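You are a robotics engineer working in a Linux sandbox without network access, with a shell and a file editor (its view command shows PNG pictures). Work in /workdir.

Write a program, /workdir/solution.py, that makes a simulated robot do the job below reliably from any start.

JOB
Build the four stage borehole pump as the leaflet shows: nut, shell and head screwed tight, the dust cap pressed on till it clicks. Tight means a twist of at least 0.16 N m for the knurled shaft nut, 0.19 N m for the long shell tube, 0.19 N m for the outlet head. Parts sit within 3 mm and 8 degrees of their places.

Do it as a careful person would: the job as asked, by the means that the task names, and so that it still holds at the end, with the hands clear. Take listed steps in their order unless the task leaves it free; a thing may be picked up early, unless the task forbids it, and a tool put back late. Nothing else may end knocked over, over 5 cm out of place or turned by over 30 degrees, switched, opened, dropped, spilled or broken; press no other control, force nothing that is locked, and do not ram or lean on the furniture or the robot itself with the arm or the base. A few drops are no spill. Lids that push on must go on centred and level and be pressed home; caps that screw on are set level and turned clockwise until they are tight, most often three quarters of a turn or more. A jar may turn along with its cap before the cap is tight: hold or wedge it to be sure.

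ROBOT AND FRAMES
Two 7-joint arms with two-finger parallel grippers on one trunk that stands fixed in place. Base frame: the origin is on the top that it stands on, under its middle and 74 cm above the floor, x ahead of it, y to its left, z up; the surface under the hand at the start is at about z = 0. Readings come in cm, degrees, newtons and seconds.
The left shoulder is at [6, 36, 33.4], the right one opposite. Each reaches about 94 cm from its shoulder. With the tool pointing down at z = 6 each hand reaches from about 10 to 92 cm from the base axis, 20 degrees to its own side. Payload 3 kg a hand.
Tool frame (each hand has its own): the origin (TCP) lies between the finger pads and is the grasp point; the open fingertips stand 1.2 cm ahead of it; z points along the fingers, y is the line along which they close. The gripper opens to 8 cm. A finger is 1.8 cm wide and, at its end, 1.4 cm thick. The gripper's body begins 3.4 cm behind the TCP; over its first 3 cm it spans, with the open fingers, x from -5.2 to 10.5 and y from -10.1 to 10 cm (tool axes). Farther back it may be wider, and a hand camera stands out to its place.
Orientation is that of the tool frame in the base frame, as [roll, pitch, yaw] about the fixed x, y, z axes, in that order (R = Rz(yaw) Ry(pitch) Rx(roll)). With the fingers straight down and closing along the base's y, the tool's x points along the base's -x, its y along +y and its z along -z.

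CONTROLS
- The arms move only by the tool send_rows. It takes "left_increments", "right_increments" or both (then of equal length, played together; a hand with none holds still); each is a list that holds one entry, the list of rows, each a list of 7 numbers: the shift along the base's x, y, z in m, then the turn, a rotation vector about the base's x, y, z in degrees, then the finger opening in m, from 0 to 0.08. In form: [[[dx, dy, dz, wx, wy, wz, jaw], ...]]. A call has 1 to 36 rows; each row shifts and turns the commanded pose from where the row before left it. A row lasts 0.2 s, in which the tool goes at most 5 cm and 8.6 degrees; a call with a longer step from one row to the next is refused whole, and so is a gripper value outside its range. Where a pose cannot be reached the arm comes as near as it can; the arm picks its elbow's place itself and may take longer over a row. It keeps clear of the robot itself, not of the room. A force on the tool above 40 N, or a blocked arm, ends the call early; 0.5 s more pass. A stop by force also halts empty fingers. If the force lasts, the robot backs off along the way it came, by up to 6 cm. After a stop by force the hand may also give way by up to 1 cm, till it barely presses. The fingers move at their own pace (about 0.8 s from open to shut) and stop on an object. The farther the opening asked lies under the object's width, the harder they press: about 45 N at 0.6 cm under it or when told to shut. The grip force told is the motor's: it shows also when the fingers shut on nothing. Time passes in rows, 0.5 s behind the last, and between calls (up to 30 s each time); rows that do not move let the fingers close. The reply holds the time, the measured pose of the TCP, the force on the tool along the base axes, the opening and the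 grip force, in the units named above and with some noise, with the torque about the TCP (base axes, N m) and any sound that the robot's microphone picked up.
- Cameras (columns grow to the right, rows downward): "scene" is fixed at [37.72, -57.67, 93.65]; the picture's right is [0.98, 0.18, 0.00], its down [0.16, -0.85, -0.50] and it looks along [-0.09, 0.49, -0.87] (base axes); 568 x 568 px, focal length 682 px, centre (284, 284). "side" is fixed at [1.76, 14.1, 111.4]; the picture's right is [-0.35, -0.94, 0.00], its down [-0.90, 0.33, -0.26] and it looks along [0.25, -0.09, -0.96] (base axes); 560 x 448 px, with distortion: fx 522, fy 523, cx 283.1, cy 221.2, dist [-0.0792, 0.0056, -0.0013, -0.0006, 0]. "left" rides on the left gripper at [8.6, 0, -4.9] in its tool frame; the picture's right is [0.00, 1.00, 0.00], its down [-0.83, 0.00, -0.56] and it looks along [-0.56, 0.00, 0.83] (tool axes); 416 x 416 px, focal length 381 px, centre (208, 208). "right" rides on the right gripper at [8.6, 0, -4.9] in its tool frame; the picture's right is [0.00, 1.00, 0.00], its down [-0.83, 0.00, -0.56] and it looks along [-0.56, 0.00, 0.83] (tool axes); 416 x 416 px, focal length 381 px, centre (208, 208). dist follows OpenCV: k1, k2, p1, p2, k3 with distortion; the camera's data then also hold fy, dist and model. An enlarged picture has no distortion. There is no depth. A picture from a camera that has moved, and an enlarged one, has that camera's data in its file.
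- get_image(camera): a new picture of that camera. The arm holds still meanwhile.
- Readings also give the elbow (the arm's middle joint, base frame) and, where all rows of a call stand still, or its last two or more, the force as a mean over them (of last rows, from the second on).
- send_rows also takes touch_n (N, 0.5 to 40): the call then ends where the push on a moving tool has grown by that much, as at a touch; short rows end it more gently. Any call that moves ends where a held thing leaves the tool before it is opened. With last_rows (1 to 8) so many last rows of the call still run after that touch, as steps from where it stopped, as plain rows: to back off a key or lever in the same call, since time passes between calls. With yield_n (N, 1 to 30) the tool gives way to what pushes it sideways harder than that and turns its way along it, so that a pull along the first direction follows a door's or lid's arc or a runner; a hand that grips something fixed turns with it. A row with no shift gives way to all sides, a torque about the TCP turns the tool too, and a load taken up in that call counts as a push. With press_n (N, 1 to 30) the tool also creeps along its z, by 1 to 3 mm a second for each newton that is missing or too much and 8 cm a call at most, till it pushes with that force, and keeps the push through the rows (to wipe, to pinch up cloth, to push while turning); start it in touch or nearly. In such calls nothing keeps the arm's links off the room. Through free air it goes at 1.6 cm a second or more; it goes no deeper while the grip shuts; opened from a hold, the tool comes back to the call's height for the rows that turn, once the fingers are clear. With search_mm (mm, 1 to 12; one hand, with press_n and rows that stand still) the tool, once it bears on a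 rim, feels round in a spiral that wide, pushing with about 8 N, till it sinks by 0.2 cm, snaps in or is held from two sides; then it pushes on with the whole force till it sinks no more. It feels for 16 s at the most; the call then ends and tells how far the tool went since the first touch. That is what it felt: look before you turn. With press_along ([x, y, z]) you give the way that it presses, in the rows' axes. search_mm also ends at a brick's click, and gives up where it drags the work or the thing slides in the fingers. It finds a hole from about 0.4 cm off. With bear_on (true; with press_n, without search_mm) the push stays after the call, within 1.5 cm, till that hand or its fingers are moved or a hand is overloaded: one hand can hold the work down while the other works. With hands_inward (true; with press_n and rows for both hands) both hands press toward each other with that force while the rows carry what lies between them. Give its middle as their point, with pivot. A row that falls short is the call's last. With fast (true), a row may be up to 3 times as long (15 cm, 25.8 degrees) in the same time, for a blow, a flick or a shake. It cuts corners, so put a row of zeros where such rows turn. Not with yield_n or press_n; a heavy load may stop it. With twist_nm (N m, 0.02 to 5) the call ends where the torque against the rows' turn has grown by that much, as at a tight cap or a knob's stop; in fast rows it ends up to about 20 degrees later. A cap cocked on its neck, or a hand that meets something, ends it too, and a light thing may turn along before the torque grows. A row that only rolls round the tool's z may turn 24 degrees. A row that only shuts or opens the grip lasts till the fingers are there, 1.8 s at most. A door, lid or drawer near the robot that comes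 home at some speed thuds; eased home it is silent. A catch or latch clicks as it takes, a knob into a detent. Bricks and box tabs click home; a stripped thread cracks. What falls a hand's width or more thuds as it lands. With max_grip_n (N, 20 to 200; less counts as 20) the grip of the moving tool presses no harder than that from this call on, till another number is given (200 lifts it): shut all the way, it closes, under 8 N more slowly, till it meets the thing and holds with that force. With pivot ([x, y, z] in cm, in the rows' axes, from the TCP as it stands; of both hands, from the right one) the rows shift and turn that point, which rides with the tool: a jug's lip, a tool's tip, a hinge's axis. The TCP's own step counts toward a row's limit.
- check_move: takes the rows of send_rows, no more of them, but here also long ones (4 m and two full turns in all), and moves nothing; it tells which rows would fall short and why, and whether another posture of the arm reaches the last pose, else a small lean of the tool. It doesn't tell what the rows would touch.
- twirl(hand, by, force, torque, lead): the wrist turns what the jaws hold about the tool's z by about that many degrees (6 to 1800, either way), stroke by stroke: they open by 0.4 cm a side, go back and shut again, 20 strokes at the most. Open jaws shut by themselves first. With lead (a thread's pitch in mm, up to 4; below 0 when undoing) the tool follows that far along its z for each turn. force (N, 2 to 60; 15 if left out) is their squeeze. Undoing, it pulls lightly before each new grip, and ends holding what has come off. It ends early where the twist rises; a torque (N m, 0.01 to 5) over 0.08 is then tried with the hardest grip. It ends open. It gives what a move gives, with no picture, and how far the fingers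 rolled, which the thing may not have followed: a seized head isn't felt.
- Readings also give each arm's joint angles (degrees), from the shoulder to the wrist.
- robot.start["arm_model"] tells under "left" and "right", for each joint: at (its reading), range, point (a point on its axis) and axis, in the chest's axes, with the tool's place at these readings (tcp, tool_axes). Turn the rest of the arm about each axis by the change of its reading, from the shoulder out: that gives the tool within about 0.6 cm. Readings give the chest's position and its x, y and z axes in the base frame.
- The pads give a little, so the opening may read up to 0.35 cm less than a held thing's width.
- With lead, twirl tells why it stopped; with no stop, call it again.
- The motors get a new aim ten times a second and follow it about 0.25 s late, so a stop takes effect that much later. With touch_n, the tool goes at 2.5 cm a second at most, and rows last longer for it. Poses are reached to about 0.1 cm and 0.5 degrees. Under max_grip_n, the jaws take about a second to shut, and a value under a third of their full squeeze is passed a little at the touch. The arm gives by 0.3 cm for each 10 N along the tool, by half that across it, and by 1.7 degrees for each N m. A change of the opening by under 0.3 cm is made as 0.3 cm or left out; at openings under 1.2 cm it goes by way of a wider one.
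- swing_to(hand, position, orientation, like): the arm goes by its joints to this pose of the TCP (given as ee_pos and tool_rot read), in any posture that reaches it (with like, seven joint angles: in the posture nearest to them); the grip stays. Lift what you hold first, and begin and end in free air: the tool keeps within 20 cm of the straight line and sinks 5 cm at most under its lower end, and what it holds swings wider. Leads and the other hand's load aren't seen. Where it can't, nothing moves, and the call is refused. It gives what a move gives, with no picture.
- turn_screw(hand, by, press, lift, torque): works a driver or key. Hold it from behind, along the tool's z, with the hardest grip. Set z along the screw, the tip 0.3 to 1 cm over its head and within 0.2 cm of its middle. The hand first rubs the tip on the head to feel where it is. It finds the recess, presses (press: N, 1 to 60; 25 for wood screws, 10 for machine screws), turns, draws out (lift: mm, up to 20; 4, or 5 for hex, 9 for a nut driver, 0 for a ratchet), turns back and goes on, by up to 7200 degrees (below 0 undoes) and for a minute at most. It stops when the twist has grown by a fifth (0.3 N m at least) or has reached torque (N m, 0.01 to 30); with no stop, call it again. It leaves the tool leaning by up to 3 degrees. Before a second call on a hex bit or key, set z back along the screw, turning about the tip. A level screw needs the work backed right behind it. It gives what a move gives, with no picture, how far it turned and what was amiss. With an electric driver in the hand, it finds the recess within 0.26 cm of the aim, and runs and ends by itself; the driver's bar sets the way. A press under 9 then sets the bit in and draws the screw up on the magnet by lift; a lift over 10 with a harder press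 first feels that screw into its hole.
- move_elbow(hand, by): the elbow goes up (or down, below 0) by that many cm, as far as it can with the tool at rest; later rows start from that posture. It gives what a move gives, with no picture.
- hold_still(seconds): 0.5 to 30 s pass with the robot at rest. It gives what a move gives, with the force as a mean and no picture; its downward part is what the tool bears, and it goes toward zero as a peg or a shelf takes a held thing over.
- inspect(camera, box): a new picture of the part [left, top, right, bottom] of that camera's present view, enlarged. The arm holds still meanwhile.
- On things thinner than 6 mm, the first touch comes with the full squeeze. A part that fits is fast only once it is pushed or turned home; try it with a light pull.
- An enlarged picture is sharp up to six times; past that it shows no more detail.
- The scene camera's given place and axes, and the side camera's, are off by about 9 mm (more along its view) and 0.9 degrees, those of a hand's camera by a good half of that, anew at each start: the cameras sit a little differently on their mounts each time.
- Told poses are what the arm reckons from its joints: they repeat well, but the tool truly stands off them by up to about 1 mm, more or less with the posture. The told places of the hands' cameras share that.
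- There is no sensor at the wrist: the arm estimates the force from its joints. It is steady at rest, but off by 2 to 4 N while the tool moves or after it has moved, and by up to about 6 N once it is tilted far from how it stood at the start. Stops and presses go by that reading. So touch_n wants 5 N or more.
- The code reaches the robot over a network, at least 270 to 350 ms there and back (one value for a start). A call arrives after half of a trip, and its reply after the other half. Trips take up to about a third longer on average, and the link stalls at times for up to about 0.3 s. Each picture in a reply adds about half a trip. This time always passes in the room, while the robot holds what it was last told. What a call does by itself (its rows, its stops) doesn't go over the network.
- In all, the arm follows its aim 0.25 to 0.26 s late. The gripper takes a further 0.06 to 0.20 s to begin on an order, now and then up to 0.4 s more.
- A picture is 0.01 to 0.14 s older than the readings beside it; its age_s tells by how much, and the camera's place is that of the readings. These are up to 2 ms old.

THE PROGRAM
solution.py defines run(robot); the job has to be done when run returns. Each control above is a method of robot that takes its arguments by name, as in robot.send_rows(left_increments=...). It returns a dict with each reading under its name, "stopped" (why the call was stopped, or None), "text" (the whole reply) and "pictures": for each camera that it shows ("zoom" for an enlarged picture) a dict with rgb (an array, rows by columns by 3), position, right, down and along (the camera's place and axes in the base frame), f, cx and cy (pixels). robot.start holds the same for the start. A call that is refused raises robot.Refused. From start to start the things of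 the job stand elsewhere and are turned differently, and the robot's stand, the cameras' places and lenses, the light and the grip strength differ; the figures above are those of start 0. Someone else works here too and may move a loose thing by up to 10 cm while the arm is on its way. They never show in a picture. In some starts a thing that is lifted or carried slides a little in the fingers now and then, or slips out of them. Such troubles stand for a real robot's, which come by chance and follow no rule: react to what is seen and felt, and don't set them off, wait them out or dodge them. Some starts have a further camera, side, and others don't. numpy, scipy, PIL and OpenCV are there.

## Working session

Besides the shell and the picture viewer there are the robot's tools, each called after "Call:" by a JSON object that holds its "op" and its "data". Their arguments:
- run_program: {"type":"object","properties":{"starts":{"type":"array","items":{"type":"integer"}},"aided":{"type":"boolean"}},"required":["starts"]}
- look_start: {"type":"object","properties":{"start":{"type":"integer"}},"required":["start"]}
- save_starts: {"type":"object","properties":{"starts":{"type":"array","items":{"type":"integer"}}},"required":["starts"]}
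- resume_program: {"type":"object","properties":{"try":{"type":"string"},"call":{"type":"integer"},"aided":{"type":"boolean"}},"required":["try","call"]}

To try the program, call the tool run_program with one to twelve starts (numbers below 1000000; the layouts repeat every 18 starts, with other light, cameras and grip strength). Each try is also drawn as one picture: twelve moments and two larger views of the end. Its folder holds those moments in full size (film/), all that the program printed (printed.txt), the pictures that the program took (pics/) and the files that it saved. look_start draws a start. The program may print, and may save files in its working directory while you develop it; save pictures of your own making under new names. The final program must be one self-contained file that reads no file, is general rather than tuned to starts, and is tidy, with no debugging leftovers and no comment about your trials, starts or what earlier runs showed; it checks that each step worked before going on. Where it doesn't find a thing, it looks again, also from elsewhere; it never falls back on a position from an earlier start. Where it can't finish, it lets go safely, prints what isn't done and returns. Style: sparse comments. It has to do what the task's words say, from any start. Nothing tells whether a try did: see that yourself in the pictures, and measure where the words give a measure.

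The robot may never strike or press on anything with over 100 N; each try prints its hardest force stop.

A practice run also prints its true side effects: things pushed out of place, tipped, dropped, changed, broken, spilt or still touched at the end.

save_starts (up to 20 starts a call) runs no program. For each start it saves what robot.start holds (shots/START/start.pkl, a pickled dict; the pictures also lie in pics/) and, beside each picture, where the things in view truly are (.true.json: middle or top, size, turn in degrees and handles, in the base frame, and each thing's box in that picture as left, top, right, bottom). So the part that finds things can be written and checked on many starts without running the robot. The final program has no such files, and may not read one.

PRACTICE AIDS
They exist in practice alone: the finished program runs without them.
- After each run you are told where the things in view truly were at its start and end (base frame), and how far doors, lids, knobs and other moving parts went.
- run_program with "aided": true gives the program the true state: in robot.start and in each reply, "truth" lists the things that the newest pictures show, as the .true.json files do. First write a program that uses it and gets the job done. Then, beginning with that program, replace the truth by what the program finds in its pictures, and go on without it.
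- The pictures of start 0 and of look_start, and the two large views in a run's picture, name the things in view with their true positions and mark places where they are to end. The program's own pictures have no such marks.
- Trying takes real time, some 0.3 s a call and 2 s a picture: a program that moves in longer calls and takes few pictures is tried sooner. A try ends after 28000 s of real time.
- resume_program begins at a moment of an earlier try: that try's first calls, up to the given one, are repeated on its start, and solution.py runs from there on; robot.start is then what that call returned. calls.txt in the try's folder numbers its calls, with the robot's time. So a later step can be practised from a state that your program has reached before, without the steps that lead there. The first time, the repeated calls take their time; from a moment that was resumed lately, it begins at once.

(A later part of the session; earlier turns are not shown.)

```bash
cd /workdir && cat src/j_job.py
```

```text
# ---------------------------------------------------------------- the job

STACK = ([('sleeve', 3.0)] + [(kind, SEAT + rise + STAGE * stage) for stage in range(4)
                              for kind, rise in (('bowl', 0), ('impeller', 0.5), ('diffuser', 1.4))] + [('bearing', SEAT + 4 * STAGE)])
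# The height of the foot where the thread begins and where it ends, the pitch in mm, and the twist in N m to turn it with.
THREADS = {'nut': (17.8, 17.05, 1.25, 0.22), 'tube': (6.4, 5.9, 1.5, 0.3), 'head': (19.0, 18.5, 1.5, 0.3)}
CAP_SEAT, CAP_PUSHES = 22.2, (16, 23, 30)
ORDER = STACK + [(kind, thread[1]) for kind, thread in THREADS.items()] + [('valve', 19.3), ('cap', CAP_SEAT)]


class Fitter(Hands):
    def __init__(self, robot):
        super().__init__(robot)
        self.axis = self.yaw = None
        self.reversals = 0

    def note(self, fitted):
        self.fitted = fitted
        self.pump = pump_shape(fitted, self.phase)
        x, y, _ = self.base[self.hand]
        self.room.pump = self.room.pump[:2] + [(x, y, SHAPES[kind].radius + 0.1, z + SHAPES[kind].height) for kind, z in fitted[-3:]]

    def pump_sight(self, picture, *covers):
        return sight(picture, self.pump, lambda x: (self.base[self.hand] + x[:3], turn([0, 0, self.base_yaw])), *covers)

    def on_axis(self, height):
        return self.pose_for(self.axis + height * UP, self.yaw)

    def height(self):
        """How high the held part's foot is."""
        p, R = self.pose(self.hand)
        return (p + R @ self.held.p - self.axis)[2]

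    def align(self):
        """Looks at the held part and the pump, and holds the one just over the other; tells whether it was seen well."""
        hand, thing = self.hand, self.held
        picture = self.snap(hand)
        if not self.in_hand(picture):
            return False
        p, R = picture.tool
        edges = self.pump_sight(picture, (thing.shape, p + R @ thing.p, R @ thing.R))
        shift, support = fit([edges], np.zeros(3), [0.06, 0.06, 0.02], (0.12, 0.08, 0.05, 0.03))
        print('pump', shift.round(2), round(support, 2))  # dev
        self.axis = self.base[hand] + shift * (support > 0.25) + picture.drift
        p, R = self.on_axis(self.pump.height + 0.5)
        if self.line(hand, p, R):
            return False
        self.trim(hand, p, R)
        return True

    def sink(self, height, step=0.2):
        """Lowers the held part's foot to a height; tells whether something stopped it."""
        hand = self.hand
        return self.line(hand, self.aim[hand][0] - (self.height() - height) * UP, step=step, touch_n=7)

    def rise(self, height):
        hand = self.hand
        return self.line(hand, self.aim[hand][0] + (height - self.height()) * UP, step=1.0, touch_n=15)

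    def feel_down(self, goal, engaged):
        """Lowers the held part towards goal, working it past edges that it catches on above engaged."""
        hand, thing = self.hand, self.held
        twists, before = [5, -5, 11, -11, 18, -18, 26], np.inf
        for _ in range(11):
            self.sink(goal, 0.25)
            height = self.height()
            print('sunk', thing.kind, 'goal', round(goal, 2), 'at', round(height, 2), bool(self.last['stopped']))  # dev
            if height < engaged or not self.holds():
                break
            self.rise(height + 0.3)
            if thing.kind == 'impeller' and abs(height - HEX_TOP) < 0.4 and twists:
                p, R = self.on_axis(height + 0.3)
                about, foot = turn([0, 0, twists.pop(0)]), self.axis + (height + 0.3) * UP
                self.line(hand, foot + about @ (p - foot), about @ R)
            elif height > before - 0.2:
                self.rows(hand, [np.zeros(6)] * 2, press_n=8, search_mm=3, press_along=[0, 0, -1])
                print('searched to', round(self.height(), 2))  # dev
                if self.height() < goal - 0.2:
                    self.rise(goal)
                if not engaged < self.height() < height - 0.2:
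                    break
            before = height
        return self.holds() and self.height() < engaged

    def way_down(self, top, low):
        return self.way_to(lambda yaw: [self.pose_for(self.base[self.hand] + low * UP, yaw)], top - low, True)

    def at_pump(self):
        return np.hypot(*(self.pose(self.hand)[0] - self.base[self.hand])[:2]) < 7

    def threaded(self):
        """Whether the held part is on the pump's axis and under its top."""
        p, R = self.pose(self.hand)
        x, y, z = p + R @ self.held.p - self.base[self.hand]
        return np.hypot(x, y) < 0.9 and z < self.pump.height

    def insert(self, kind, leans, depths):
        """Fetches a part and lowers it into the pump; depths() gives the height to go for and that which has to be passed.
        Tells whether the part is still in hand there."""
        for _ in range(7):
            self.fetch(kind, leans)
            top = self.pump.height + 2
            way = self.way_down(top, depths()[0])
            if way and self.carry(way[2]):
                self.axis, self.yaw = self.base[self.hand], way[1]
                for _ in range(2):
                    if not self.align():
                        break
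                    if self.feel_down(*depths()):
                        return True
                    if not self.holds():
                        break
                    self.rise(top)
            if self.holds():
                self.set_down()
            elif self.at_pump():
                print(f'The {kind} slipped out at the pump.')
                self.withdraw()
                return False
            else:
                self.search(kind, self.give_up())
        raise Trouble(f'the {kind} does not go in')

    def withdraw(self):
        hand, height = self.hand, self.height()
        top = max(self.pump.height, height + self.held.shape.height)
        self.let_go(opening_for(self.span) - 0.6)
        self.line(hand, self.aim[hand][0] + (top + 2 - height) * UP)

    def measure(self, kind, low, high):
        """Looks from two sides for a part on the pump with its foot between two heights.
        Returns where the foot is from the base, the part's tilt and how well the pictures bear that out."""
        hand, shape = self.hand, SHAPES[kind]
        base, upright = self.base[hand], turn([0, 0, self.base_yaw + self.phase])
        self.room.pump.append((*base[:2], shape.radius + 0.1, high + shape.height))
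        pictures = self.two_views(hand, base + (low + high + shape.height) / 2 * UP, max(17, self.pump.height - low + 13),
                                  (48, 56), max(5.5, (high - low + shape.height) / 2 + 2))

        def fitted(height):
            def pose(x):
                R = turn([x[6], x[7], 0]) @ upright @ turn([0, 0, x[8]])
                return base + height * UP + x[:3] + x[3:6] + (UP - R[:, 2]) * shape.height / 2, R

            own = [sight(picture, shape, pose, (self.pump, base, np.eye(3))) for picture in pictures]
            rest = [self.pump_sight(picture, (shape, *pose(np.zeros(9)))) for picture in pictures]
            x, _ = fit(own + rest, np.zeros(9), [0.06, 0.06, 0.03, 0.4, 0.4, 0.4, 6, 6, 8], (0.2, 0.12, 0.07, 0.04, 0.03))
            return height * UP + x[3:6], np.hypot(x[6], x[7]), np.concatenate([edges.support for edges in own] + [[0]]).mean()

        foot, tilt, support = max(map(fitted, np.arange(low, high + 0.1, 0.5)), key=lambda result: result[2])
        print('measured', kind, (foot - low * UP).round(2), round(tilt, 1), round(support, 2))  # dev
        return foot, tilt, support

    def confirm(self, kind, seat):
        """Checks in pictures that a part sits in its place, and then counts it as fitted."""
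        for _ in range(2):
            foot, tilt, support = self.measure(kind, seat, seat)
            if support > 0.42 and np.linalg.norm(foot - seat * UP) < 0.25 and tilt < 6:
                self.note(self.fitted + [(kind, seat)])
                return True
        print(f'The {kind} does not sit right.')
        return False

    def lowest(self, height):
        """How near to a height the held part's foot can be brought: the shaft's tip must not meet the hand."""
        for z in np.arange(SHAFT_TOP, height, -0.1):
            p, R = self.pose_for((z - 0.1) * UP, 0)
            if post_gaps(placed(HAND_BALLS, p, R), [(0, 0, 0.5, SHAFT_TOP)]).min() < 0.05:
                return z
        return height

    def reach_for(self, kind, height):
        """Lowers the open fingers round a part on the pump."""
        hand, self.span = self.hand, GRIPS[kind][0]
        self.grip(hand, opening_for(self.span))
        for lean in (0, 45, 52):
            self.held = thing = Thing(kind, np.zeros(3))
            p, R = grasp_pose(thing, 0, lean)
            thing.p, thing.R = -p @ R, R.T
            low, top = self.lowest(height), max(self.pump.height, height + thing.shape.height) + 2
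            way = self.way_down(top, low) if low < height + 0.9 else None
            if way:
                self.travel(hand, way[2])
                self.axis, self.yaw = self.base[hand], way[1]
                self.line(hand, *self.on_axis(top))
                self.sink(low, 0.4)
                return
        self.held = None
        raise Trouble(f'no way to take the {kind} off the pump')

    def lift_off(self):
        """Puts the part that the fingers are round back on the bench."""
        hand, kind = self.hand, self.held.kind
        self.grip(hand, 0, max_grip_n=200)
        if self.holds() and self.rise(self.pump.height + 2) and self.holds():
            raise Trouble(f'the {kind} sticks on the pump')
        if self.holds():
            self.note(self.fitted)
            self.load[hand] = self.held.balls()
            self.set_down()
        else:
            self.withdraw()

    def reclaim(self, kind, seat, may_stay=False):
        """Gets a part that has gone amiss at the pump back among those on the bench, unless it is in its place and may stay."""
        for _ in range(3):
            foot, tilt, support = self.measure(kind, seat, self.pump.height + 0.5)
            if support < 0.38:
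                break
            stays = may_stay and tilt < 6 and foot[2] < (THREADS[kind][0] - 0.15 if kind in THREADS else seat + 0.2)
            if stays and kind not in THREADS and self.confirm(kind, seat):
                return
            self.reach_for(kind, foot[2])
            if stays and kind in THREADS and self.tighten(kind):
                return
            self.lift_off()
            if not self.missing()[kind]:
                return
        self.search(kind, self.base[self.hand])
        self.note(self.fitted)

    def put_on(self, kind, leans, seat, depths):
        for _ in range(4):
            if self.insert(kind, leans, depths):
                self.withdraw()
            if not self.confirm(kind, seat):
                self.reclaim(kind, seat, True)
            if (kind, seat) in self.fitted:
                return
        raise Trouble(f'the {kind} does not sit in its place')

    def thread_on(self, kind, seat):
        def depths():
            low = self.lowest(seat + (0.9 if kind == 'impeller' else 0.35))
            return low, max(low + 0.3, HEX_TOP - 0.7) if kind == 'impeller' else low + 0.3

        leans = STEEP if kind == 'impeller' or seat > 13 else DEEP if seat < 11.5 else dict.fromkeys(STEEP, 3.0) | DEEP
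        self.put_on(kind, leans, seat, depths)

    def centre_hand(self):
        """Opens the fingers a little and puts the tool's own axis on the pump's."""
        hand, thing = self.hand, self.held
        p, R = self.pose(hand)
        self.aim[hand] = p, R
        self.grip(hand, self.span + 1.2)
        thing.p, thing.R = thing.p * [0, 0, 1], np.diag([-1.0, 1.0, -1.0])
        p, R = np.r_[self.axis[:2], p[2]], downward(yaw_of(R))
        self.line(hand, p, R)
        self.trim(hand, p, R)

    def withstands(self):
        """Whether the part bears a firm twist, which is read against the same turn with open fingers."""
        hand = self.hand

        def nudge():
            self.rows(hand, [np.r_[0, 0, 0, 0, 0, -1.0]] * 2)
            return self.twist(hand)

        free, peak = [nudge(), nudge()], -np.inf
        self.grip(hand, 0, max_grip_n=200)
        for _ in range(6):
            peak = max(peak, nudge())
            if peak > np.mean(free) + 0.45:
                break
        self.grip(hand, self.span + 1.2)
        free += [self.twist(hand), nudge()]
        print('withstands', peak, free)  # dev
        return peak > np.mean(free) + 0.26

    def tighten(self, kind):
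        """Screws the held part down; tells whether it got tight."""
        _, seat, lead, torque = THREADS[kind]
        for _ in range(8):
            self.centre_hand()
            left = np.clip((self.height() - seat) / lead * 3600 + 360, 360, 1080)
            reply = self.call('twirl', hand=self.hand, by=float(left), force=20, torque=torque, lead=lead)
            self.aim[self.hand] = self.pose(self.hand)
            print('twirled', kind, round(self.height(), 2))  # dev
            if (reply['stopped'] or 'twist' in reply['text'] or self.height() < seat - 0.2) and self.withstands():
                self.withdraw()
                if not self.confirm(kind, seat):
                    raise Trouble(f'the {kind} is tight, but not in its place')
                return True
            if self.height() < seat - 0.35:
                break
        return False

    def set_on_thread(self, kind):
        start, seat = THREADS[kind][:2]
        for _ in range(4):
            if self.insert(kind, LEVEL, lambda: (start - 0.9, start + 0.25)):
                return
            self.reclaim(kind, seat)
        raise Trouble(f'the {kind} keeps slipping')

    def screw_on(self, kind):
        self.set_on_thread(kind)
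        if not self.tighten(kind):
            raise Trouble(f'the {kind} does not get tight')

    def unscrew_tube(self):
        hand, (_, seat, lead, _) = self.hand, THREADS['tube']
        self.reach_for('tube', seat)
        for _ in range(4):
            self.centre_hand()
            self.call('twirl', hand=hand, by=-1260, force=25, torque=1.5, lead=-lead)
            self.aim[hand] = self.pose(hand)
            self.grip(hand, 0, max_grip_n=200)
            if not self.rise(self.height() + 1) and self.holds():
                break
        else:
            raise Trouble('the tube does not come off')
        self.note(self.fitted[:-1])
        self.lift_off()

    def fit_head(self):
        """Only one end of the tube takes the head, and both look alike: where the head sinks in flush, the tube is reversed."""
        start, flush = THREADS['head'][:2]
        self.set_on_thread('head')
        if self.height() > (start + flush) / 2:
            if self.tighten('head'):
                return
            self.sink(flush)
        print('The tube has to be reversed.')
        self.lift_off()
        if self.missing()['head']:
            self.reclaim('head', flush)
        self.reversals += 1
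        if self.reversals > 4:
            raise Trouble('the head finds no thread in the tube')
        self.unscrew_tube()
        if self.missing()['tube']:
            self.reclaim('tube', THREADS['tube'][1])
        self.fetch('tube', BACKWARD)
        self.tip_over()

    def press_cap(self):
        before = len(self.events)

        def clicked():
            return any('snap' in event or 'click' in event for event in self.events[before:])

        for _ in range(4):
            if self.insert('cap', LEVEL, lambda: (CAP_SEAT - 0.3, CAP_SEAT + 0.45)):
                for force in CAP_PUSHES:
                    if not clicked():
                        self.rows(self.hand, [np.zeros(6)] * 8, press_n=force)
                if not clicked():
                    self.line(self.hand, self.aim[self.hand][0] - 1.3 * UP, step=0.1)
                    self.rise(self.height() + 0.05)
                self.withdraw()
            if clicked() and self.confirm('cap', CAP_SEAT):
                return
            self.reclaim('cap', CAP_SEAT)
        raise Trouble('the cap does not click on')

    def fit_next(self):
        kind, seat = ORDER[len(self.fitted)]
        if self.missing()[kind]:
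            self.reclaim(kind, seat, kind != 'cap')
        elif self.missing():
            self.search(next(iter(self.missing())))
        elif kind == 'head':
            self.fit_head()
        elif kind in THREADS:
            self.screw_on(kind)
        elif kind == 'valve':
            self.put_on(kind, LEVEL, seat, lambda: (seat + 0.5, seat + 1))
        elif kind == 'cap':
            self.press_cap()
        else:
            self.thread_on(kind, seat)

    def lower_in_place(self):
        hand, (p, _) = self.hand, self.aim[self.hand]
        self.line(hand, p * [1, 1, 0], step=0.4, touch_n=6)
        self.let_go(opening_for(self.span))
        self.line(hand, p, step=1.0, touch_n=9)

    def free_hand(self):
        """Leaves what is held on the pump or the bench."""
        if self.held and self.threaded():
            self.withdraw()
        elif self.held and self.holds():
            try:
                self.set_down()
            except Trouble:
                if self.held:
                    self.lower_in_place()
        self.held = self.load[self.hand] = None

    def build(self):
        self.look_round()
        self.note([])
        setbacks = 0
        while len(self.fitted) < len(ORDER):
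            try:
                self.fit_next()
            except Trouble as trouble:
                setbacks += 1
                if setbacks > 3:
                    raise
                print(f'Trying again: {trouble}.')
                self.free_hand()

    def retire(self):
        self.free_hand()
        for hand in (self.hand, HANDS[self.hand == 'left']):
            self.park(hand)


def run(robot):
    fitter = Fitter(robot)
    for step in (fitter.build, fitter.retire):
        try:
            step()
        except Exception as trouble:
            print(f'Stopped: {trouble}.')
            import traceback; traceback.print_exc(limit=-4, file=__import__('sys').stdout)  # dev
    left = [kind for kind, _ in ORDER[len(fitter.fitted):]]
    print('Not fitted: ' + ', '.join(left) + '.' if left else 'The pump is built.')
```

```bash
cd /workdir && cat src/a_head.py src/f_bot.py
```

```text
"""Builds the four stage borehole pump. Lengths in cm, angles in degrees, base frame."""
import functools
import heapq
import itertools
from collections import Counter, namedtuple

import cv2
import numpy as np
from scipy import ndimage
from scipy.optimize import linear_sum_assignment
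from scipy.spatial.transform import Rotation

HANDS = ('left', 'right')
UP = np.array([0.0, 0.0, 1.0])


class Trouble(Exception):
    """A step did not work."""


def unit(v):
    return v / np.maximum(np.linalg.norm(v, axis=-1, keepdims=True), 1e-12)


def dot(a, b):
    return (a * b).sum(-1)


def wrap(angle, period=360.0):
    return (angle + period / 2) % period - period / 2


def turn(rotvec):
    return Rotation.from_rotvec(np.array(rotvec, float), degrees=True).as_matrix()


def rotvec(R):
    return Rotation.from_matrix(R).as_rotvec(degrees=True)


def heading(yaw):
    return np.array([np.cos(np.radians(yaw)), np.sin(np.radians(yaw)), 0.0])


def downward(yaw, lean=0.0):
    """Fingers down, the camera looking towards yaw; a positive lean lifts the camera."""
    return turn([0, 0, yaw]) @ turn([0, lean, 0]) @ np.diag([-1.0, 1.0, -1.0])


def tipped(R, axis, onto):
    """R turned the shortest way till its axis points along onto."""
    axis = dot(R, axis[..., None, :])
    return turn(unit(np.cross(axis, onto)) * np.degrees(np.arccos(np.clip(dot(axis, onto), -1, 1)))[..., None]) @ R


def yaw_of(R):
    return np.degrees(np.arctan2(-R[0, 1], R[1, 1]))


# ---------------------------------------------------------------- motion

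SWING_APART = 9.5


def strain(arm, q):
    """How awkward postures are."""
    tight = np.maximum(20 - np.minimum(q - arm.low, arm.high - q), 0)
    stretch = np.maximum(STRAIGHT_ELBOW + 30 - q[..., 3], 0)
    return ((tight ** 2).sum(-1) + stretch ** 2) / 200 + (np.abs(q[..., 2]) + np.abs(q[..., 4])) / 60 + (q[..., 4] / 60) ** 2


class Body:
    """The robot, its last readings and what it knows of the room."""

    def __init__(self, robot):
        self.robot = robot
        self.last = robot.start
        self.arms = {hand: Arm(robot.start, hand) for hand in HANDS}
        self.room = Room(self.arms)
        self.aim = {hand: self.pose(hand) for hand in HANDS}
        self.jaw = {hand: self.width(hand) for hand in HANDS}
        self.load = dict.fromkeys(HANDS)
        self.stations, self.events = {}, []
        for hand in HANDS:
            self.room.admit(self.balls(hand, self.joints(hand)))
        self.parked = {'left': np.array([0, -32, 0, 115, 0, 90, -20.0]), 'right': np.array([-40, -30, 0, 136, 0, 74, 0.0])}

    def pose(self, hand):
        return (np.array(self.last[hand + '_ee_pos']),
                Rotation.from_euler('xyz', self.last[hand + '_tool_rot'], degrees=True).as_matrix())

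    def joints(self, hand):
        return np.array(self.last[hand + '_joint angles'])

    def width(self, hand):
        return self.last[hand + '_grip_width']

    def twist(self, hand):
        return self.last[hand + '_wrist_torque'][2]

    def balls(self, hand, q):
        p, R, links = self.arms[hand].shape(q)
        return np.vstack([links, placed(hand_balls(self.width(hand), self.load[hand]), p, R)])

    def call(self, name, **arguments):
        try:
            self.last = getattr(self.robot, name)(**arguments)
        except self.robot.Refused as refusal:
            raise Trouble(f'{name} was refused: {refusal}') from None
        for line in self.last['text'].splitlines():
            if line.startswith('heard') or 'leant on' in line:
                self.events.append(line)
                print(line.capitalize() + '.')
        return self.last

    def rows(self, hand, rows, **options):
        """Plays rows of shift (cm) and turn; returns why they were stopped, or None."""
        for first in range(0, len(rows), 36):
            part = np.array(rows[first:first + 36], float)
            sent = [[*(row[:3] / 100).tolist(), *row[3:].tolist(), min(self.jaw[hand], 8) / 100] for row in part]
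            reply = self.call('send_rows', **{hand + '_increments': [sent]}, **options)
            p, R = self.aim[hand]
            for row in part:
                p, R = p + row[:3], turn(row[3:]) @ R
            short = 'press_n' not in options and np.linalg.norm(p - self.pose(hand)[0]) > 1
            self.aim[hand] = self.pose(hand) if reply['stopped'] or short or 'press_n' in options else (p, R)
            if reply['stopped'] or short:
                return reply['stopped'] or f'the {hand} hand fell short'
        return None

    def steps(self, hand, p, R=None, step=3.0):
        p0, R0 = self.aim[hand]
        shift, swing = p - p0, np.zeros(3) if R is None else rotvec(R @ R0.T)
        count = int(max(np.linalg.norm(shift) / step, np.linalg.norm(swing) / 8)) + 1
        return [np.r_[shift, swing] / count] * count

    def line(self, hand, p, R=None, step=3.0, **options):
        return self.rows(hand, self.steps(hand, p, R, step), **options)

    def trim(self, hand, p, R):
        """Works off what the arm lacks of a pose."""
        for _ in range(3):
            at, turned = self.pose(hand)
            if np.linalg.norm(p - at) < 0.045 and np.linalg.norm(rotvec(R @ turned.T)) < 0.35:
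                return
            self.line(hand, self.aim[hand][0] + 0.8 * (p - at), turn(0.8 * rotvec(R @ turned.T)) @ self.aim[hand][1])

    def grip(self, hand, opening, **options):
        self.jaw[hand] = opening
        self.rows(hand, [np.zeros(6)], **options)
        return self.width(hand)

    def gaps(self, hand, q, skip=None, opening=None, alone=False):
        """Clearance of postures, overall and to the other arm; alone takes that one as parked."""
        other = HANDS[hand == 'left']
        balls = self.balls(other, self.parked[other] if alone else self.joints(other))
        tool = hand_balls(self.width(hand) if opening is None else opening, self.load[hand])
        return self.room.gap(hand, np.atleast_2d(q), tool, balls, skip)

    def postures(self, hand, p, R, need=0.5, **options):
        """Clear postures for a pose, the best first, with their costs."""
        arm = self.arms[hand]
        q = arm.postures(p, R, 2.0)
        q = q[np.argsort(strain(arm, q))]
        for batch in filter(len, (q[:24], q[24::3])):
            gap, apart = self.gaps(hand, batch, **options)
            cost = strain(arm, batch) + 0.3 * np.maximum(3 - gap, 0) + 2 * np.maximum(1 - gap, 0) + 0.1 * np.maximum(SWING_APART - apart, 0)
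            order = [i for i in np.argsort(cost) if gap[i] > need]
            if order:
                return batch[order], cost[order]
        return q[:0], np.zeros(0)

    def clear(self, hand, q, margin, apart=0.0):
        """Whether a run of postures keeps a margin, of which less is asked near ends that are tight themselves."""
        gap, between = self.gaps(hand, q)
        travel = np.abs(q - q[0]).max(1)
        ends = np.minimum(gap[0] + travel / 30, gap[-1] + (travel[-1] - travel) / 30) - 0.3
        return bool((gap >= np.minimum(margin, ends)).all() and between.min() > apart)

    def clear_swing(self, hand, a, b, margin, shunned):
        if any(np.abs(end - q).max() < 4 for q in shunned for end in (a, b)):
            return False
        q = np.linspace(a, b, int(np.abs(b - a).max() / 2.5) + 3)
        p, R, _ = self.arms[hand].shape(q)
        if (np.linalg.norm(p - np.linspace(p[0], p[-1], len(p)), axis=1).max() > 16 or p[:, 2].min() < min(p[[0, -1], 2]) - 3
                or R[:, 2, 2].max() > R[[0, -1], 2, 2].max() + 0.25):
            return False
        return self.clear(hand, q, margin, SWING_APART) and self.clear(hand, self.arms[hand].levelled(q), margin, SWING_APART - 2)

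    def waypoints(self, hand):
        if hand not in self.stations:
            arm, found = self.arms[hand], []
            for reach, bearing, z, yaw in itertools.product((36, 52), range(-110, 111, 22), (15, 26, 40), (-70, 0, 70)):
                q = arm.postures(arm.shoulder * [1, 1, 0] + reach * heading(bearing) + z * UP, downward(bearing + yaw))
                if len(q):
                    elbow = arm.frames(q)[0][:, 3, 1]
                    found.append(q[np.argmin(strain(arm, q) + 0.3 * np.maximum(elbow - self.room.wall_y + 12, 0))])
            self.stations[hand] = np.array(found)
        return self.stations[hand]

    def escapes(self, hand, q, margin, tries):
        """A tree of clear straight ways from q, as postures and the index of each one's parent."""
        arm, chance = self.arms[hand], np.random.default_rng(tries)
        p, R, _ = arm.shape(q)
        out, home = unit((p - arm.shoulder) * [1, 1, 0]), unit(([36, arm.shoulder[1] / 4, 0] - p) * [1, 1, 0])
        shifts = [8 * UP, 16 * UP, 26 * UP, 10 * out + 5 * UP, 14 * out + 18 * UP, -10 * R[:, 2] + 2 * UP, -12 * out + 8 * UP]
        shifts += [length * home + rise * UP for length, rise in ((7, 3), (14, 2), (14, 8), (22, 5), (22, 16), (30, 12))]
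        if self.load[hand] is not None:
            shifts += [8 * heading(bearing) for bearing in range(0, 360, 60)]
        nodes, parents, scores = [q], [None], [0.0]
        for i in range(len(shifts) + tries):
            if i < len(shifts):
                parent, shift, swing = 0, shifts[i], np.zeros(3)
            else:
                parent = int(np.argmax(scores + chance.normal(0, 4, len(scores))))
                shift, swing = chance.normal(0, 7, 3) + 3 * UP, chance.normal(0, 1, 3) * [8, 8, 20]
            p, R, _ = arm.shape(nodes[parent])
            way = arm.follow(nodes[parent], p + shift, turn(swing) @ R)
            if way is not None and self.clear(hand, way, margin):
                gap, apart = self.gaps(hand, way[-1])
                if gap[0] > margin:
                    nodes.append(way[-1])
                    parents.append(parent)
                    scores.append(min(gap[0], 6) + min(apart[0], 14) - strain(arm, way[-1]))
        return nodes, parents

    def route(self, hand, goal, margin, tries, shunned):
        """Legs (straight or not, posture) to the goal, by a lazy search over waypoints; None if there is no way."""
        arm, start = self.arms[hand], self.joints(hand)
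        way = arm.follow(start, *arm.shape(goal)[:2]) if np.abs(goal - start).max() < 45 else None
        if way is not None and np.abs(way[-1] - goal).max() < 12 and self.clear(hand, way, margin):
            return [(True, goal)]
        if self.clear_swing(hand, start, goal, margin, shunned):
            return [(False, goal)]
        (exits, after), (entries, before) = (self.escapes(hand, q, margin, tries) for q in (start, goal))
        stations, end = self.waypoints(hand), len(exits)
        nodes = np.vstack([*exits, *entries, stations[self.gaps(hand, stations)[0] > margin]])
        straight = {(a, b) for b, a in enumerate(after) if b} | {(end + a, end + b) for a, b in enumerate(before) if a}
        cost = np.linalg.norm((nodes[:, None] - nodes) * [1, 1, 0.8, 1, 0.5, 0.5, 0.3], axis=-1) + 20
        if self.load[hand] is not None:
            cost += 4 * np.maximum(arm.shape(nodes)[0][:, 2] - 18, 0)
        usable = np.flatnonzero(self.gaps(hand, nodes)[1] > SWING_APART)
        queue, reached = [(0.0, 0.0, [0])], set()
        for _ in range(3000):
            while queue and queue[0][2][-1] in reached:
                heapq.heappop(queue)
            if not queue:
                break
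            _, spent, path = heapq.heappop(queue)
            node = path[-1]
            if node and tuple(path[-2:]) not in straight and not self.clear_swing(hand, *nodes[path[-2:]], margin, shunned):
                continue
            if node == end:
                return [(leg in straight, nodes[leg[1]]) for leg in zip(path, path[1:])]
            reached.add(node)
            for other in {b for a, b in straight if a == node} | set(usable if node in usable else ()):
                total = spent + cost[node, other]
                heapq.heappush(queue, (total + 1.3 * cost[other, end] * (other != end), total, path + [int(other)]))
        return None

    def swing(self, hand, q):
        p, R, _ = self.arms[hand].shape(q)
        angles = Rotation.from_matrix(R).as_euler('xyz', degrees=True)
        stopped = self.call('swing_to', hand=hand, position=p.tolist(), orientation=angles.tolist(), like=q.tolist())['stopped']
        self.aim[hand] = self.pose(hand) if stopped else (p, R)
        return stopped

    def travel(self, hand, goal):
        """Follows a route, and plans anew where the elbow has drifted or a swing is refused."""
        shunned = []
        for _ in range(10):
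            for margin, tries in ((2.0, 0), (2.0, 40), (0.7, 0), (0.7, 120)):
                route = self.route(hand, goal, margin, tries, shunned)
                if route:
                    break
            else:
                break
            for straight, q in route:
                if not straight and not self.clear_swing(hand, self.joints(hand), q, 0.7 * margin, shunned):
                    print('replanned')  # dev
                    break
                try:
                    stopped = self.line(hand, *self.arms[hand].shape(q)[:2]) if straight else self.swing(hand, q)
                except Trouble:
                    shunned += [q] + [self.joints(hand)] * (len(shunned) > 0)
                    break
                if stopped:
                    raise Trouble(stopped)
            else:
                return
        raise Trouble(f'no clear way for the {hand} arm')

    def park(self, hand):
        if np.abs(self.joints(hand) - self.parked[hand]).max() > 12:
            self.travel(hand, self.parked[hand])
```

```bash
cd /workdir && cat src/i_hands.py
```

```text
# ---------------------------------------------------------------- picking and placing

# Leans of the hand with what each costs. At 45 degrees the shaft passes the palm, so a part can be lowered far down it.
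LEVEL = {0: 0.0}
STEEP = {0: 0.0, 20: 0.6, -20: 0.6, 10: 0.9, -10: 0.9, 32: 1.0, -27: 1.2, 45: 1.2, 50: 1.6, -31: 1.8, 55: 2.0}
DEEP = {45: 0.0, 50: 0.6, 55: 1.5}
BACKWARD = {-45: 0.0}
HOVER, LIFT, REGRASP = 8.0, 1.5, 3.5
Grasp = namedtuple('Grasp', 'cost hand yaw lean roll above')


def grasp_pose(thing, yaw, lean, roll=0):
    """The tool pose on a part; one that lies can also be taken with the hand rolled about it."""
    R = downward(yaw, lean)
    pad = R @ [-0.7 * np.clip(lean / 40, -1, 1), 0, 1.2] * [1, 1, 0]
    tip = 1.2 * abs(R[2, 2]) + 0.9 * abs(R[2, 0])
    if thing.upright():
        return thing.middle() * [1, 1, 0] - pad + (thing.p[2] + GRIPS[thing.kind][1] + tip - 0.3 * (lean < -40)) * UP, R
    waist, about = thing.p + WAISTS[thing.kind][1] * thing.R[:, 2], turn(roll * thing.R[:, 2])
    return waist + about @ (max(thing.floor + 0.2 + tip - waist[2], 0.1 + abs(roll) / 50) * (UP - pad / tip)), about @ R


def righting_grasps(thing):
    """Grasps of a part that is not upright, as (cost, yaw, lean, roll); those cost least that let it be set down the straightest."""
    tilt = thing.tilt()
    low, high = (-60, 90) if thing.kind == 'tube' else (-32, 58)
    sides = itertools.product(range(0, 360, 10), (-1, 1)) if tilt > 175 else [(thing.bearing(), -1), (thing.bearing() + 180, 1)]
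    rolls = (0, -12, 12, -22, 22) if thing.kind == 'tube' else (0,)
    for (yaw, sense), lean, roll in itertools.product(sides, (-31, -27, -12, 0, 20, 35, 45, 50, 56), rolls):
        after = lean + sense * tilt
        short = max(low - after, after - high, 0)
        if short < 125 and ball_gaps(placed(HAND_BALLS, *grasp_pose(thing, yaw, lean)), thing.balls()).min() > -0.2:
            yield short / 6 + abs(after) / 60 + abs(roll) / 10 + 0.4 * (not -30 < lean < 48), yaw, lean, roll


def opening_for(span):
    return min(span + 1.8, 8.0)


class Hands(Eyes):
    def __init__(self, robot):
        super().__init__(robot)
        self.span, self.failed = 0.0, []

    def has_failed(self, thing, hand, yaw, lean):
        """Whether a like approach to the part's place has come to nothing before."""
        return any((hand, lean) == (other, tilt) and abs(wrap(yaw - turned)) < 25 and np.linalg.norm(place - thing.middle()) < 1.5
                   for place, other, turned, tilt in self.failed)

    def approach(self, hand, q, thing, opening):
        """The posture at which a clear way to the grasp at q begins, or None."""
        arm = self.arms[hand]
        p, R, _ = arm.shape(q)
        rise = arm.follow(q, p + LIFT * UP, R)
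        for steep in (0, 0.7, 3) if rise is not None else ():
            way = arm.follow(rise[-1], p + LIFT * UP + (HOVER - LIFT) * unit(steep * UP - R[:, 2]), R)
            if way is not None and self.gaps(hand, way, thing, opening, True)[0].min() > 0.4:
                return way[-1]
        return None

    def best_grasp(self, thing, leans, limit=np.inf):
        """The handiest grasp under a limit of cost, or None."""
        best, opening = None, opening_for(thing.span())
        ways = [(extra, yaw, lean, 0) for lean, extra in leans.items() for yaw in range(0, 360, 10)]
        for extra, yaw, lean, roll in sorted(ways if thing.upright() else righting_grasps(thing)):
            p, R = grasp_pose(thing, yaw, lean, roll)
            if extra > limit or self.room.hand_gap(placed(hand_balls(opening), p, R), thing) < 0.25:
                continue
            for hand in HANDS:
                if self.has_failed(thing, hand, yaw, lean):
                    continue
                postures, costs = self.postures(hand, p, R, 0.25, skip=thing, opening=opening, alone=True)
                for q, cost in zip(postures[:6:2], costs[:6:2] + extra + 0.3 * (hand != self.hand)):
                    above = self.approach(hand, q, thing, opening) if cost < limit else None
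                    if above is not None:
                        best, limit = Grasp(cost, hand, yaw, lean, roll, above), cost
        return best

    def choose(self, things, leans):
        """The handiest of the things with its grasp, or None."""
        best = None
        for thing in things:
            grasp = self.best_grasp(thing, leans, best[1].cost if best else np.inf)
            best = (thing, grasp) if grasp else best
            if thing.either_way and not thing.upright():
                thing.swap_ends()
                grasp = self.best_grasp(thing, leans, best[1].cost if best else np.inf)
                best = (thing, grasp) if grasp else best
                if not grasp:
                    thing.swap_ends()
        return best

    def reachable(self, hand, *places):
        shifts = np.diff([self.aim[hand][0], *places], axis=0) / 100
        rows = [[*shift.tolist(), 0, 0, 0, min(self.jaw[hand], 8) / 100] for shift in shifts]
        return 'fall short' not in self.robot.check_move(**{hand + '_increments': [rows]})['text']

    def holds(self):
        return abs(self.width(self.hand) + 0.2 - self.span) < 0.5 and self.last[self.hand + '_finger_force'] > 8

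    def take(self, thing, grasp):
        """One try at a grasp; tells whether the thing is in hand."""
        _, hand, yaw, lean, roll, above = grasp
        print('==', thing.kind, thing.p.round(1), round(thing.tilt()), np.round(grasp[0], 2), hand, round(yaw), lean, roll, above.round())  # dev
        self.failed.append((thing.middle(), hand, yaw, lean))
        self.span = thing.span()
        try:
            self.use(hand)
            self.grip(hand, opening_for(self.span))
            self.travel(hand, above)
        except Trouble:
            print('amiss: no way')  # dev
            return False
        picture = self.snap(hand, thing.middle(), np.hypot(thing.shape.radius, thing.shape.height / 2) + 1.5)
        seen, support = locate(thing, picture, range(0, 60, 12) if thing.kind == 'impeller' and thing.upright() else [0])
        print('located', thing.kind, seen.middle().round(2), (seen.middle() - thing.middle()).round(2), round(support, 2))  # dev
        if support < (0.27 if thing.studied or thing.kind == 'tube' else 0.5):
            print(f'The {thing.kind} is not where it was seen.')
            self.look_again(thing)
            return False
        thing.p, thing.R = seen.p, seen.R
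        if 4 <= thing.tilt() <= 175:
            yaw += wrap(thing.bearing() - yaw, 180)
        p, R = grasp_pose(thing, yaw, lean, roll)
        hover, goal = self.aim[hand][0], p + picture.drift
        if not self.reachable(hand, goal + LIFT * UP, goal):
            print('amiss: barred')  # dev
            return False
        if self.line(hand, goal + LIFT * UP, R, 1.0, touch_n=9) or self.line(hand, goal, R, 0.5, touch_n=9):
            print(f'Something is in the way to the {thing.kind}.')
            self.line(hand, hover)
            return False
        self.trim(hand, goal, R)
        self.grip(hand, 0, max_grip_n=200)
        if self.holds():
            self.failed.pop()
            self.rows(hand, [np.r_[LIFT / 3 * UP, 0, 0, 0]] * 3)
        if self.holds():
            self.line(hand, hover, step=1.5)
        if not self.holds():
            print(f'The {thing.kind} did not stay in the fingers.')
            self.grip(hand, opening_for(self.span))
            self.line(hand, hover)
            self.look_again(thing)
            return False
        self.room.things.remove(thing)
        thing.p, thing.R = (thing.p - p) @ R, R.T @ thing.R
        self.held, self.load[hand] = thing, thing.balls()
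        return True

    def way_to_drag(self, thing):
        """A hand, its posture above a part, its pose on it and a shift towards the open bench, or None."""
        start = thing.middle() * [1, 1, 0] + max(thing.posts()[0][3] - 1.2, thing.floor + 0.5) * UP

        def merit(shift):
            balls = np.array([[*(start + t * shift)[:2], 3, thing.shape.radius] for t in np.linspace(0, 1, 7)])
            gaps = np.minimum.reduce([self.room.fixed_gaps(balls), self.room.stand_gaps(balls), self.room.loose_gaps(balls, thing) + 2])
            return min(gaps[-1], 7) + 4 * min(gaps.min() - min(gaps[0], 0), 0) - np.linalg.norm(start + shift - [34, 0, 0]) / 10

        shifts = [shift for length in (8, 4) for shift in sorted((length * heading(a) for a in range(0, 360, 20)), key=merit)[:-6:-1]]
        spots = [0 * UP] + [0.7 * thing.shape.radius * heading(a) for a in range(0, 360, 60)]
        for spot, roll, lean, yaw in itertools.product(spots, (0, 20, -20), (0, 20, -12, -20, 35, -28, 45), range(0, 360, 15)):
            R = downward(yaw, lean) @ turn([roll, 0, 0])
            p = start + spot - R @ [-0.7 * np.clip(lean / 40, -1, 1), 0, 1.2]
            if self.room.hand_gap(placed(hand_balls(0), p, R), thing) < 0.2:
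                continue
            for hand in (hand for hand in HANDS if not self.has_failed(thing, hand, yaw, lean)):
                for q in self.postures(hand, p, R, 0.2, skip=thing, opening=0, alone=True)[0][:1]:
                    above = self.approach(hand, q, thing, 0)
                    for shift in shifts if above is not None else ():
                        way = self.arms[hand].follow(q, p + shift, R)
                        if way is not None and self.gaps(hand, way, thing, 0, True)[0].min() > 0.1:
                            self.failed.append((thing.middle(), hand, yaw, lean))
                            return hand, above, p, R, shift
        return None

    def drag(self, thing):
        """Draws a part out of its place with the closed fingertips on its top."""
        way = self.way_to_drag(thing)
        if way is None:
            if not self.failed:
                raise Trouble(f'no way to take the {thing.kind}')
            self.failed = []
            return self.look_again(thing)
        hand, above, p, R, shift = way
        print('== drag', thing.kind, shift.round(1), hand, rotvec(R).round())  # dev
        self.use(hand)
        self.grip(hand, 0)
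        self.travel(hand, above)
        if not self.line(hand, p + 2 * UP, R, 1.0, touch_n=9):
            self.line(hand, p * [1, 1, 0] + (thing.floor + 1.7) * UP, R, 0.2, touch_n=6)
            before = self.aim[hand][0]
            self.rows(hand, [np.zeros(6)] * 3 + [np.r_[shift / 30, 0, 0, 0]] * 30, press_n=7, press_along=[0, 0, -1], touch_n=16)
            thing.p = thing.p + (self.aim[hand][0] - before) * [1, 1, 0]
        self.line(hand, self.aim[hand][0] + 5 * UP, step=1.0)
        self.look_again(thing)

    def blockers(self, wanted):
        """The fewest neighbours that have to go for one of the parts to be taken; none if that would not help."""
        things = self.room.things

        def apart(thing):
            return min(np.linalg.norm(thing.middle() - other.middle()) for other in wanted)

        def helps(gone):
            self.room.things = [thing for thing in things if thing not in gone]
            choice = self.choose(wanted, STEEP)
            self.room.things = things
            return choice is not None

        near = sorted((thing for thing in things if thing not in wanted and apart(thing) < 24), key=apart)
        gone = [thing for thing in near if self.choose([thing], STEEP)]
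        if not helps(gone):
            return []
        for thing in gone[::-1]:
            if helps([other for other in gone if other is not thing]):
                gone.remove(thing)
        return gone

    def make_room(self, wanted):
        """Puts a neighbour aside that is in the way of the hand, or else draws the part out of its place."""
        choice = self.choose(self.blockers(wanted), STEEP)
        print('== aside')  # dev
        if choice is None:
            self.drag(wanted[0])
        elif self.take(*choice):
            self.set_down(avoid=[thing.p for thing in wanted])

    def fetch(self, kind, leans):
        """Takes an upright part at one of the leans; one that lies, or stands badly, is first stood elsewhere."""
        for _ in range(24):
            wanted = [thing for thing in self.room.things if thing.kind == kind]
            if not wanted:
                self.search(kind)
                continue
            choice = self.choose(wanted, {lean: cost + REGRASP for lean, cost in STEEP.items()} | leans)
            if not choice:
                self.make_room(wanted)
                continue
            thing, grasp = choice
            final = thing.upright() and grasp.lean in leans
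            if self.take(thing, grasp):
                if final:
                    return
                self.set_down(leans=leans)
        raise Trouble(f'could not take a {kind}')

    def in_hand(self, picture):
        """Refines how the held part sits between the fingers; tells whether that is known and near to what it was."""
        thing, (p, R) = self.held, picture.tool
        neck = np.clip(([0, 0, 0.5] - thing.p) @ thing.R[:, 2], 0, thing.shape.height)

        def seat(x):
            Q = turn([x[3], x[4], 0]) @ thing.R @ turn([0, 0, x[5]])
            return thing.p + neck * (thing.R - Q)[:, 2] + x[:3], Q

        def loosely(tilts):
            fits = [fit([edges], [0, 0, 0, 0, tilt, 0], [0.5, 0.05, 0.5, 1, 8, 8], reaches) for tilt in tilts]
            return max(fits, key=lambda result: result[1])

        edges = sight(picture, thing.shape, lambda x: (p + R @ seat(x)[0], R @ seat(x)[1]))
        reaches = (0.3, 0.2, 0.15, 0.1, 0.06, 0.04, 0.025, 0.02)
        x, support = fit([edges], np.zeros(6), [0.2, 0.05, 0.1, 0.4, 0.6, 8], reaches[2:])
        slid, better = loosely(np.linspace(-18, 18, 5 + 2 * int(neck / 4)))
        if thing.kind == 'tube' and max(support, better) < 0.35:
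            slid, better = loosely(np.arange(-90, 91, 5))
        print('   tight', x.round(2), round(support, 2), 'loose', slid.round(2), round(better, 2))  # dev
        if better > support + 0.06:
            x, support = slid, better
        print('in hand', thing.kind, x.round(2), round(support, 2))  # dev
        if support > 0.35:
            thing.p, thing.R = seat(x)
            self.load[self.hand] = thing.balls()
        return support > 0.35 and np.linalg.norm(x[:3]) < 0.7 and abs(x[4]) < 7

    def pose_for(self, foot, yaw):
        """The tool pose near a yaw that has the held part upright with its foot at a place."""
        thing = self.held
        R = tipped(downward(yaw), thing.R[:, 2], UP)
        if thing.kind == 'impeller':
            x, y, _ = R @ thing.R[:, 0]
            R = turn([0, 0, wrap(self.base_yaw + self.phase - np.degrees(np.arctan2(y, x)), 60)]) @ R
        return foot - R @ thing.p, R

    def way_to(self, path, depth, at_pump, surcharge=lambda yaw: 0):
        """The handiest way down by depth and on through the poses path(yaw), as (cost, yaw, posture at its top), or None."""
        hand, best, limit = self.hand, None, np.inf
        arm = self.arms[hand]
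        for yaw in range(0, 360, 20):
            poses = path(yaw)
            postures, costs = self.postures(hand, poses[0][0] + depth * UP, poses[0][1], 0.2)
            for q, cost in zip(postures[:6:2], costs[:6:2] + np.abs(postures[:6:2] - self.joints(hand)).max(1) / 150):
                way = arm.trace(q, poses) if cost < limit else None
                if way is not None and self.sweep_gap(way, at_pump) > (0.5 if at_pump else 0.2):
                    cost += strain(arm, way[-1]) / 2 + surcharge(yaw)
                    if cost < limit:
                        best, limit = (cost, yaw, q), cost
        return best

    def sweep_gap(self, way, at_pump):
        """Clearance of the arm without its load; at the pump the hand may come near to that."""
        pump, load = self.room.pump, self.load[self.hand]
        self.room.pump, self.load[self.hand] = [(*pump[0][:2], 0, 0)] if at_pump else pump, None
        gap = self.gaps(self.hand, way)[0].min()
        self.room.pump, self.load[self.hand] = pump, load
        return gap

    def carry(self, q):
        """Takes the held part to a posture; tells whether it is still in hand."""
        try:
            self.travel(self.hand, q)
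        except Trouble:
            if self.holds():
                raise
        return self.holds()

    def let_go(self, opening):
        self.grip(self.hand, opening)
        self.held = self.load[self.hand] = None

    def give_up(self):
        """Opens and lifts a hand that has lost its part; returns where that happened."""
        print(f'The {self.held.kind} slipped out on the way.')
        self.let_go(opening_for(self.span))
        self.line(self.hand, self.aim[self.hand][0] + 5 * UP, touch_n=9)
        return self.pose(self.hand)[0]

    def free_spots(self, radius, avoid):
        """Free places of the bench, the handiest first."""
        spots = np.array([[x, y, 0.0] for x in range(22, 50, 4) for y in range(-44, 45, 4)])
        balls = np.column_stack([spots + 3 * UP, np.full(len(spots), radius)])
        free = np.minimum.reduce([self.room.loose_gaps(balls), self.room.fixed_gaps(balls) - 4, self.room.stand_gaps(balls) - 8])
        for place in avoid:
            free = np.minimum(free, np.linalg.norm(spots - place, axis=1) - 20)
        handy = np.minimum(free, 8) - np.linalg.norm(spots - [38, 0.6 * self.arms[self.hand].shoulder[1], 0], axis=1) / 6
        return spots[[i for i in np.argsort(-handy) if free[i] > 2][:40]]

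    def landing(self):
        """The hand's turn that brings the held part nearest to upright on the bench, the height of the part's middle, and the miss."""
        thing, balls = self.held, hand_balls(self.span)
        spare = np.where(np.arange(len(balls)) < len(HAND_BALLS), 0.45, 0.0)

        def option(R):
            sag = thing.shape.sag(R @ thing.R)
            drop = max(((thing.middle() - balls[:, :3]) @ R[2] + balls[:, 3] + spare).max() - sag, 0)
            return R, sag + drop, np.degrees(np.arccos(np.clip(R[2] @ thing.R[:, 2], -1, 1))) + 25 * drop

        turns = [downward(0, lean) for lean in range(-60, 96)]
        turns += [tipped(R, thing.R[:, 2], UP) for R in turns if R[2] @ thing.R[:, 2] > 0.99]
        return min(map(option, turns), key=lambda option: option[2])

    def left_at(self, p, R, reversed_=False):
        """The held part as it rests when let go at a tool pose; of one that is being reversed, the far end is the top."""
        held = self.held
        thing = Thing(held.kind, p + R @ held.p, R @ held.R)
        thing.either_way = held.either_way and not reversed_
        if reversed_:
            thing.swap_ends()
        return thing

    def retaking_cost(self, thing, leans):
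        load, self.load[self.hand] = self.load[self.hand], None
        choice = self.choose([thing], leans)
        self.load[self.hand] = load
        return choice[1].cost if choice else 12

    def place_for(self, path, radius, surcharge, avoid=()):
        """The handiest free spot for the poses path(spot, yaw), with that yaw and the posture above."""
        ways = []
        for rank, spot in enumerate(map(tuple, self.free_spots(radius, avoid))):
            way = self.way_to(functools.partial(path, spot), 5, False, functools.partial(surcharge, spot))
            ways += [(way[0] + rank / 10, spot, *way[1:])] if way else []
            if ways and min(way[0] for way in ways) < 3.5 + rank / 5:
                break
        if not ways:
            raise Trouble(f'no place for the {self.held.kind}')
        print('place for', self.held.kind, [np.round(v, 1).tolist() for v in min(ways, key=lambda way: way[0])], 'of', rank + 1)  # dev
        return min(ways, key=lambda way: way[0])[1:]

    def leave(self, thing, p, R, sink):
        """Lets go at a tool pose, or where the bench is felt on the way to sink below it; thing is the part as it then rests."""
        self.line(self.hand, p - sink * UP, R, 0.2, touch_n=6)
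        self.let_go(opening_for(self.span))
        self.line(self.hand, p + 5 * UP, step=1.0)
        self.room.things.append(thing)

    def set_down(self, leans=STEEP, avoid=()):
        """Puts the held part where it can be taken again at one of the leans, as near to upright as the hand allows."""
        hand, thing = self.hand, self.held

        def path(spot, yaw):
            turned = turn([0, 0, yaw]) @ R
            return [(spot + height * UP - turned @ thing.middle(), turned)]

        self.in_hand(self.snap(hand))
        R, height, miss = self.landing()
        again = functools.cache(lambda spot: self.retaking_cost(self.left_at(*path(spot, 0)[0]), leans) if miss < 3 else 0)
        radius = max(thing.shape.radius, thing.shape.height / 2 * (miss > 10))
        spot, yaw, above = self.place_for(path, radius, lambda spot, _: again(spot), avoid)
        if self.carry(above):
            self.in_hand(self.snap(hand))
            R, height, miss = self.landing()
            p, R = path(spot, yaw)[0]
            print('set down', thing.kind, 'miss', round(miss, 1))  # dev
            self.line(hand, p + 1.2 * UP, R, 1.0, touch_n=9)
        if not self.holds():
            return self.search(thing.kind, self.give_up())
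        thing = self.left_at(p, R)
        self.leave(thing, p, R, 0.6 * (miss < 3))
        if miss >= 3:
            self.look_again(thing)

    def tip_over(self):
        """Lays the hanging part down with its foot kept just over the bench, as a weak grip does not bear it level."""
        hand, thing = self.hand, self.held

        def path(spot, yaw, gap=0.4):
            hanging = tipped(downward(0), thing.R[:, 2], UP)
            turns = [turn([0, 0, yaw]) @ turn([0, tilt, 0]) @ hanging for tilt in range(30, 91, 15)]
            return [(spot + (thing.shape.sag(R @ thing.R) + gap) * UP - R @ thing.middle(), R) for R in turns]

        self.in_hand(self.snap(hand))
        again = functools.cache(lambda spot, yaw: self.retaking_cost(self.left_at(*path(spot, yaw, 0)[-1], True), STEEP))
        spot, yaw, above = self.place_for(path, thing.shape.height / 2, again)
        if self.carry(above):
            self.in_hand(self.snap(hand))
            if any(self.line(hand, p, R, 1.0, touch_n=15) for p, R in path(spot, yaw)) and self.holds():
                raise Trouble(f'the {thing.kind} does not tip over')
        if not self.holds():
            return self.search(thing.kind, self.give_up())
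        p, R = path(spot, yaw, 0)[-1]
        self.leave(self.left_at(p, R, True), p, R, 0.6)
```

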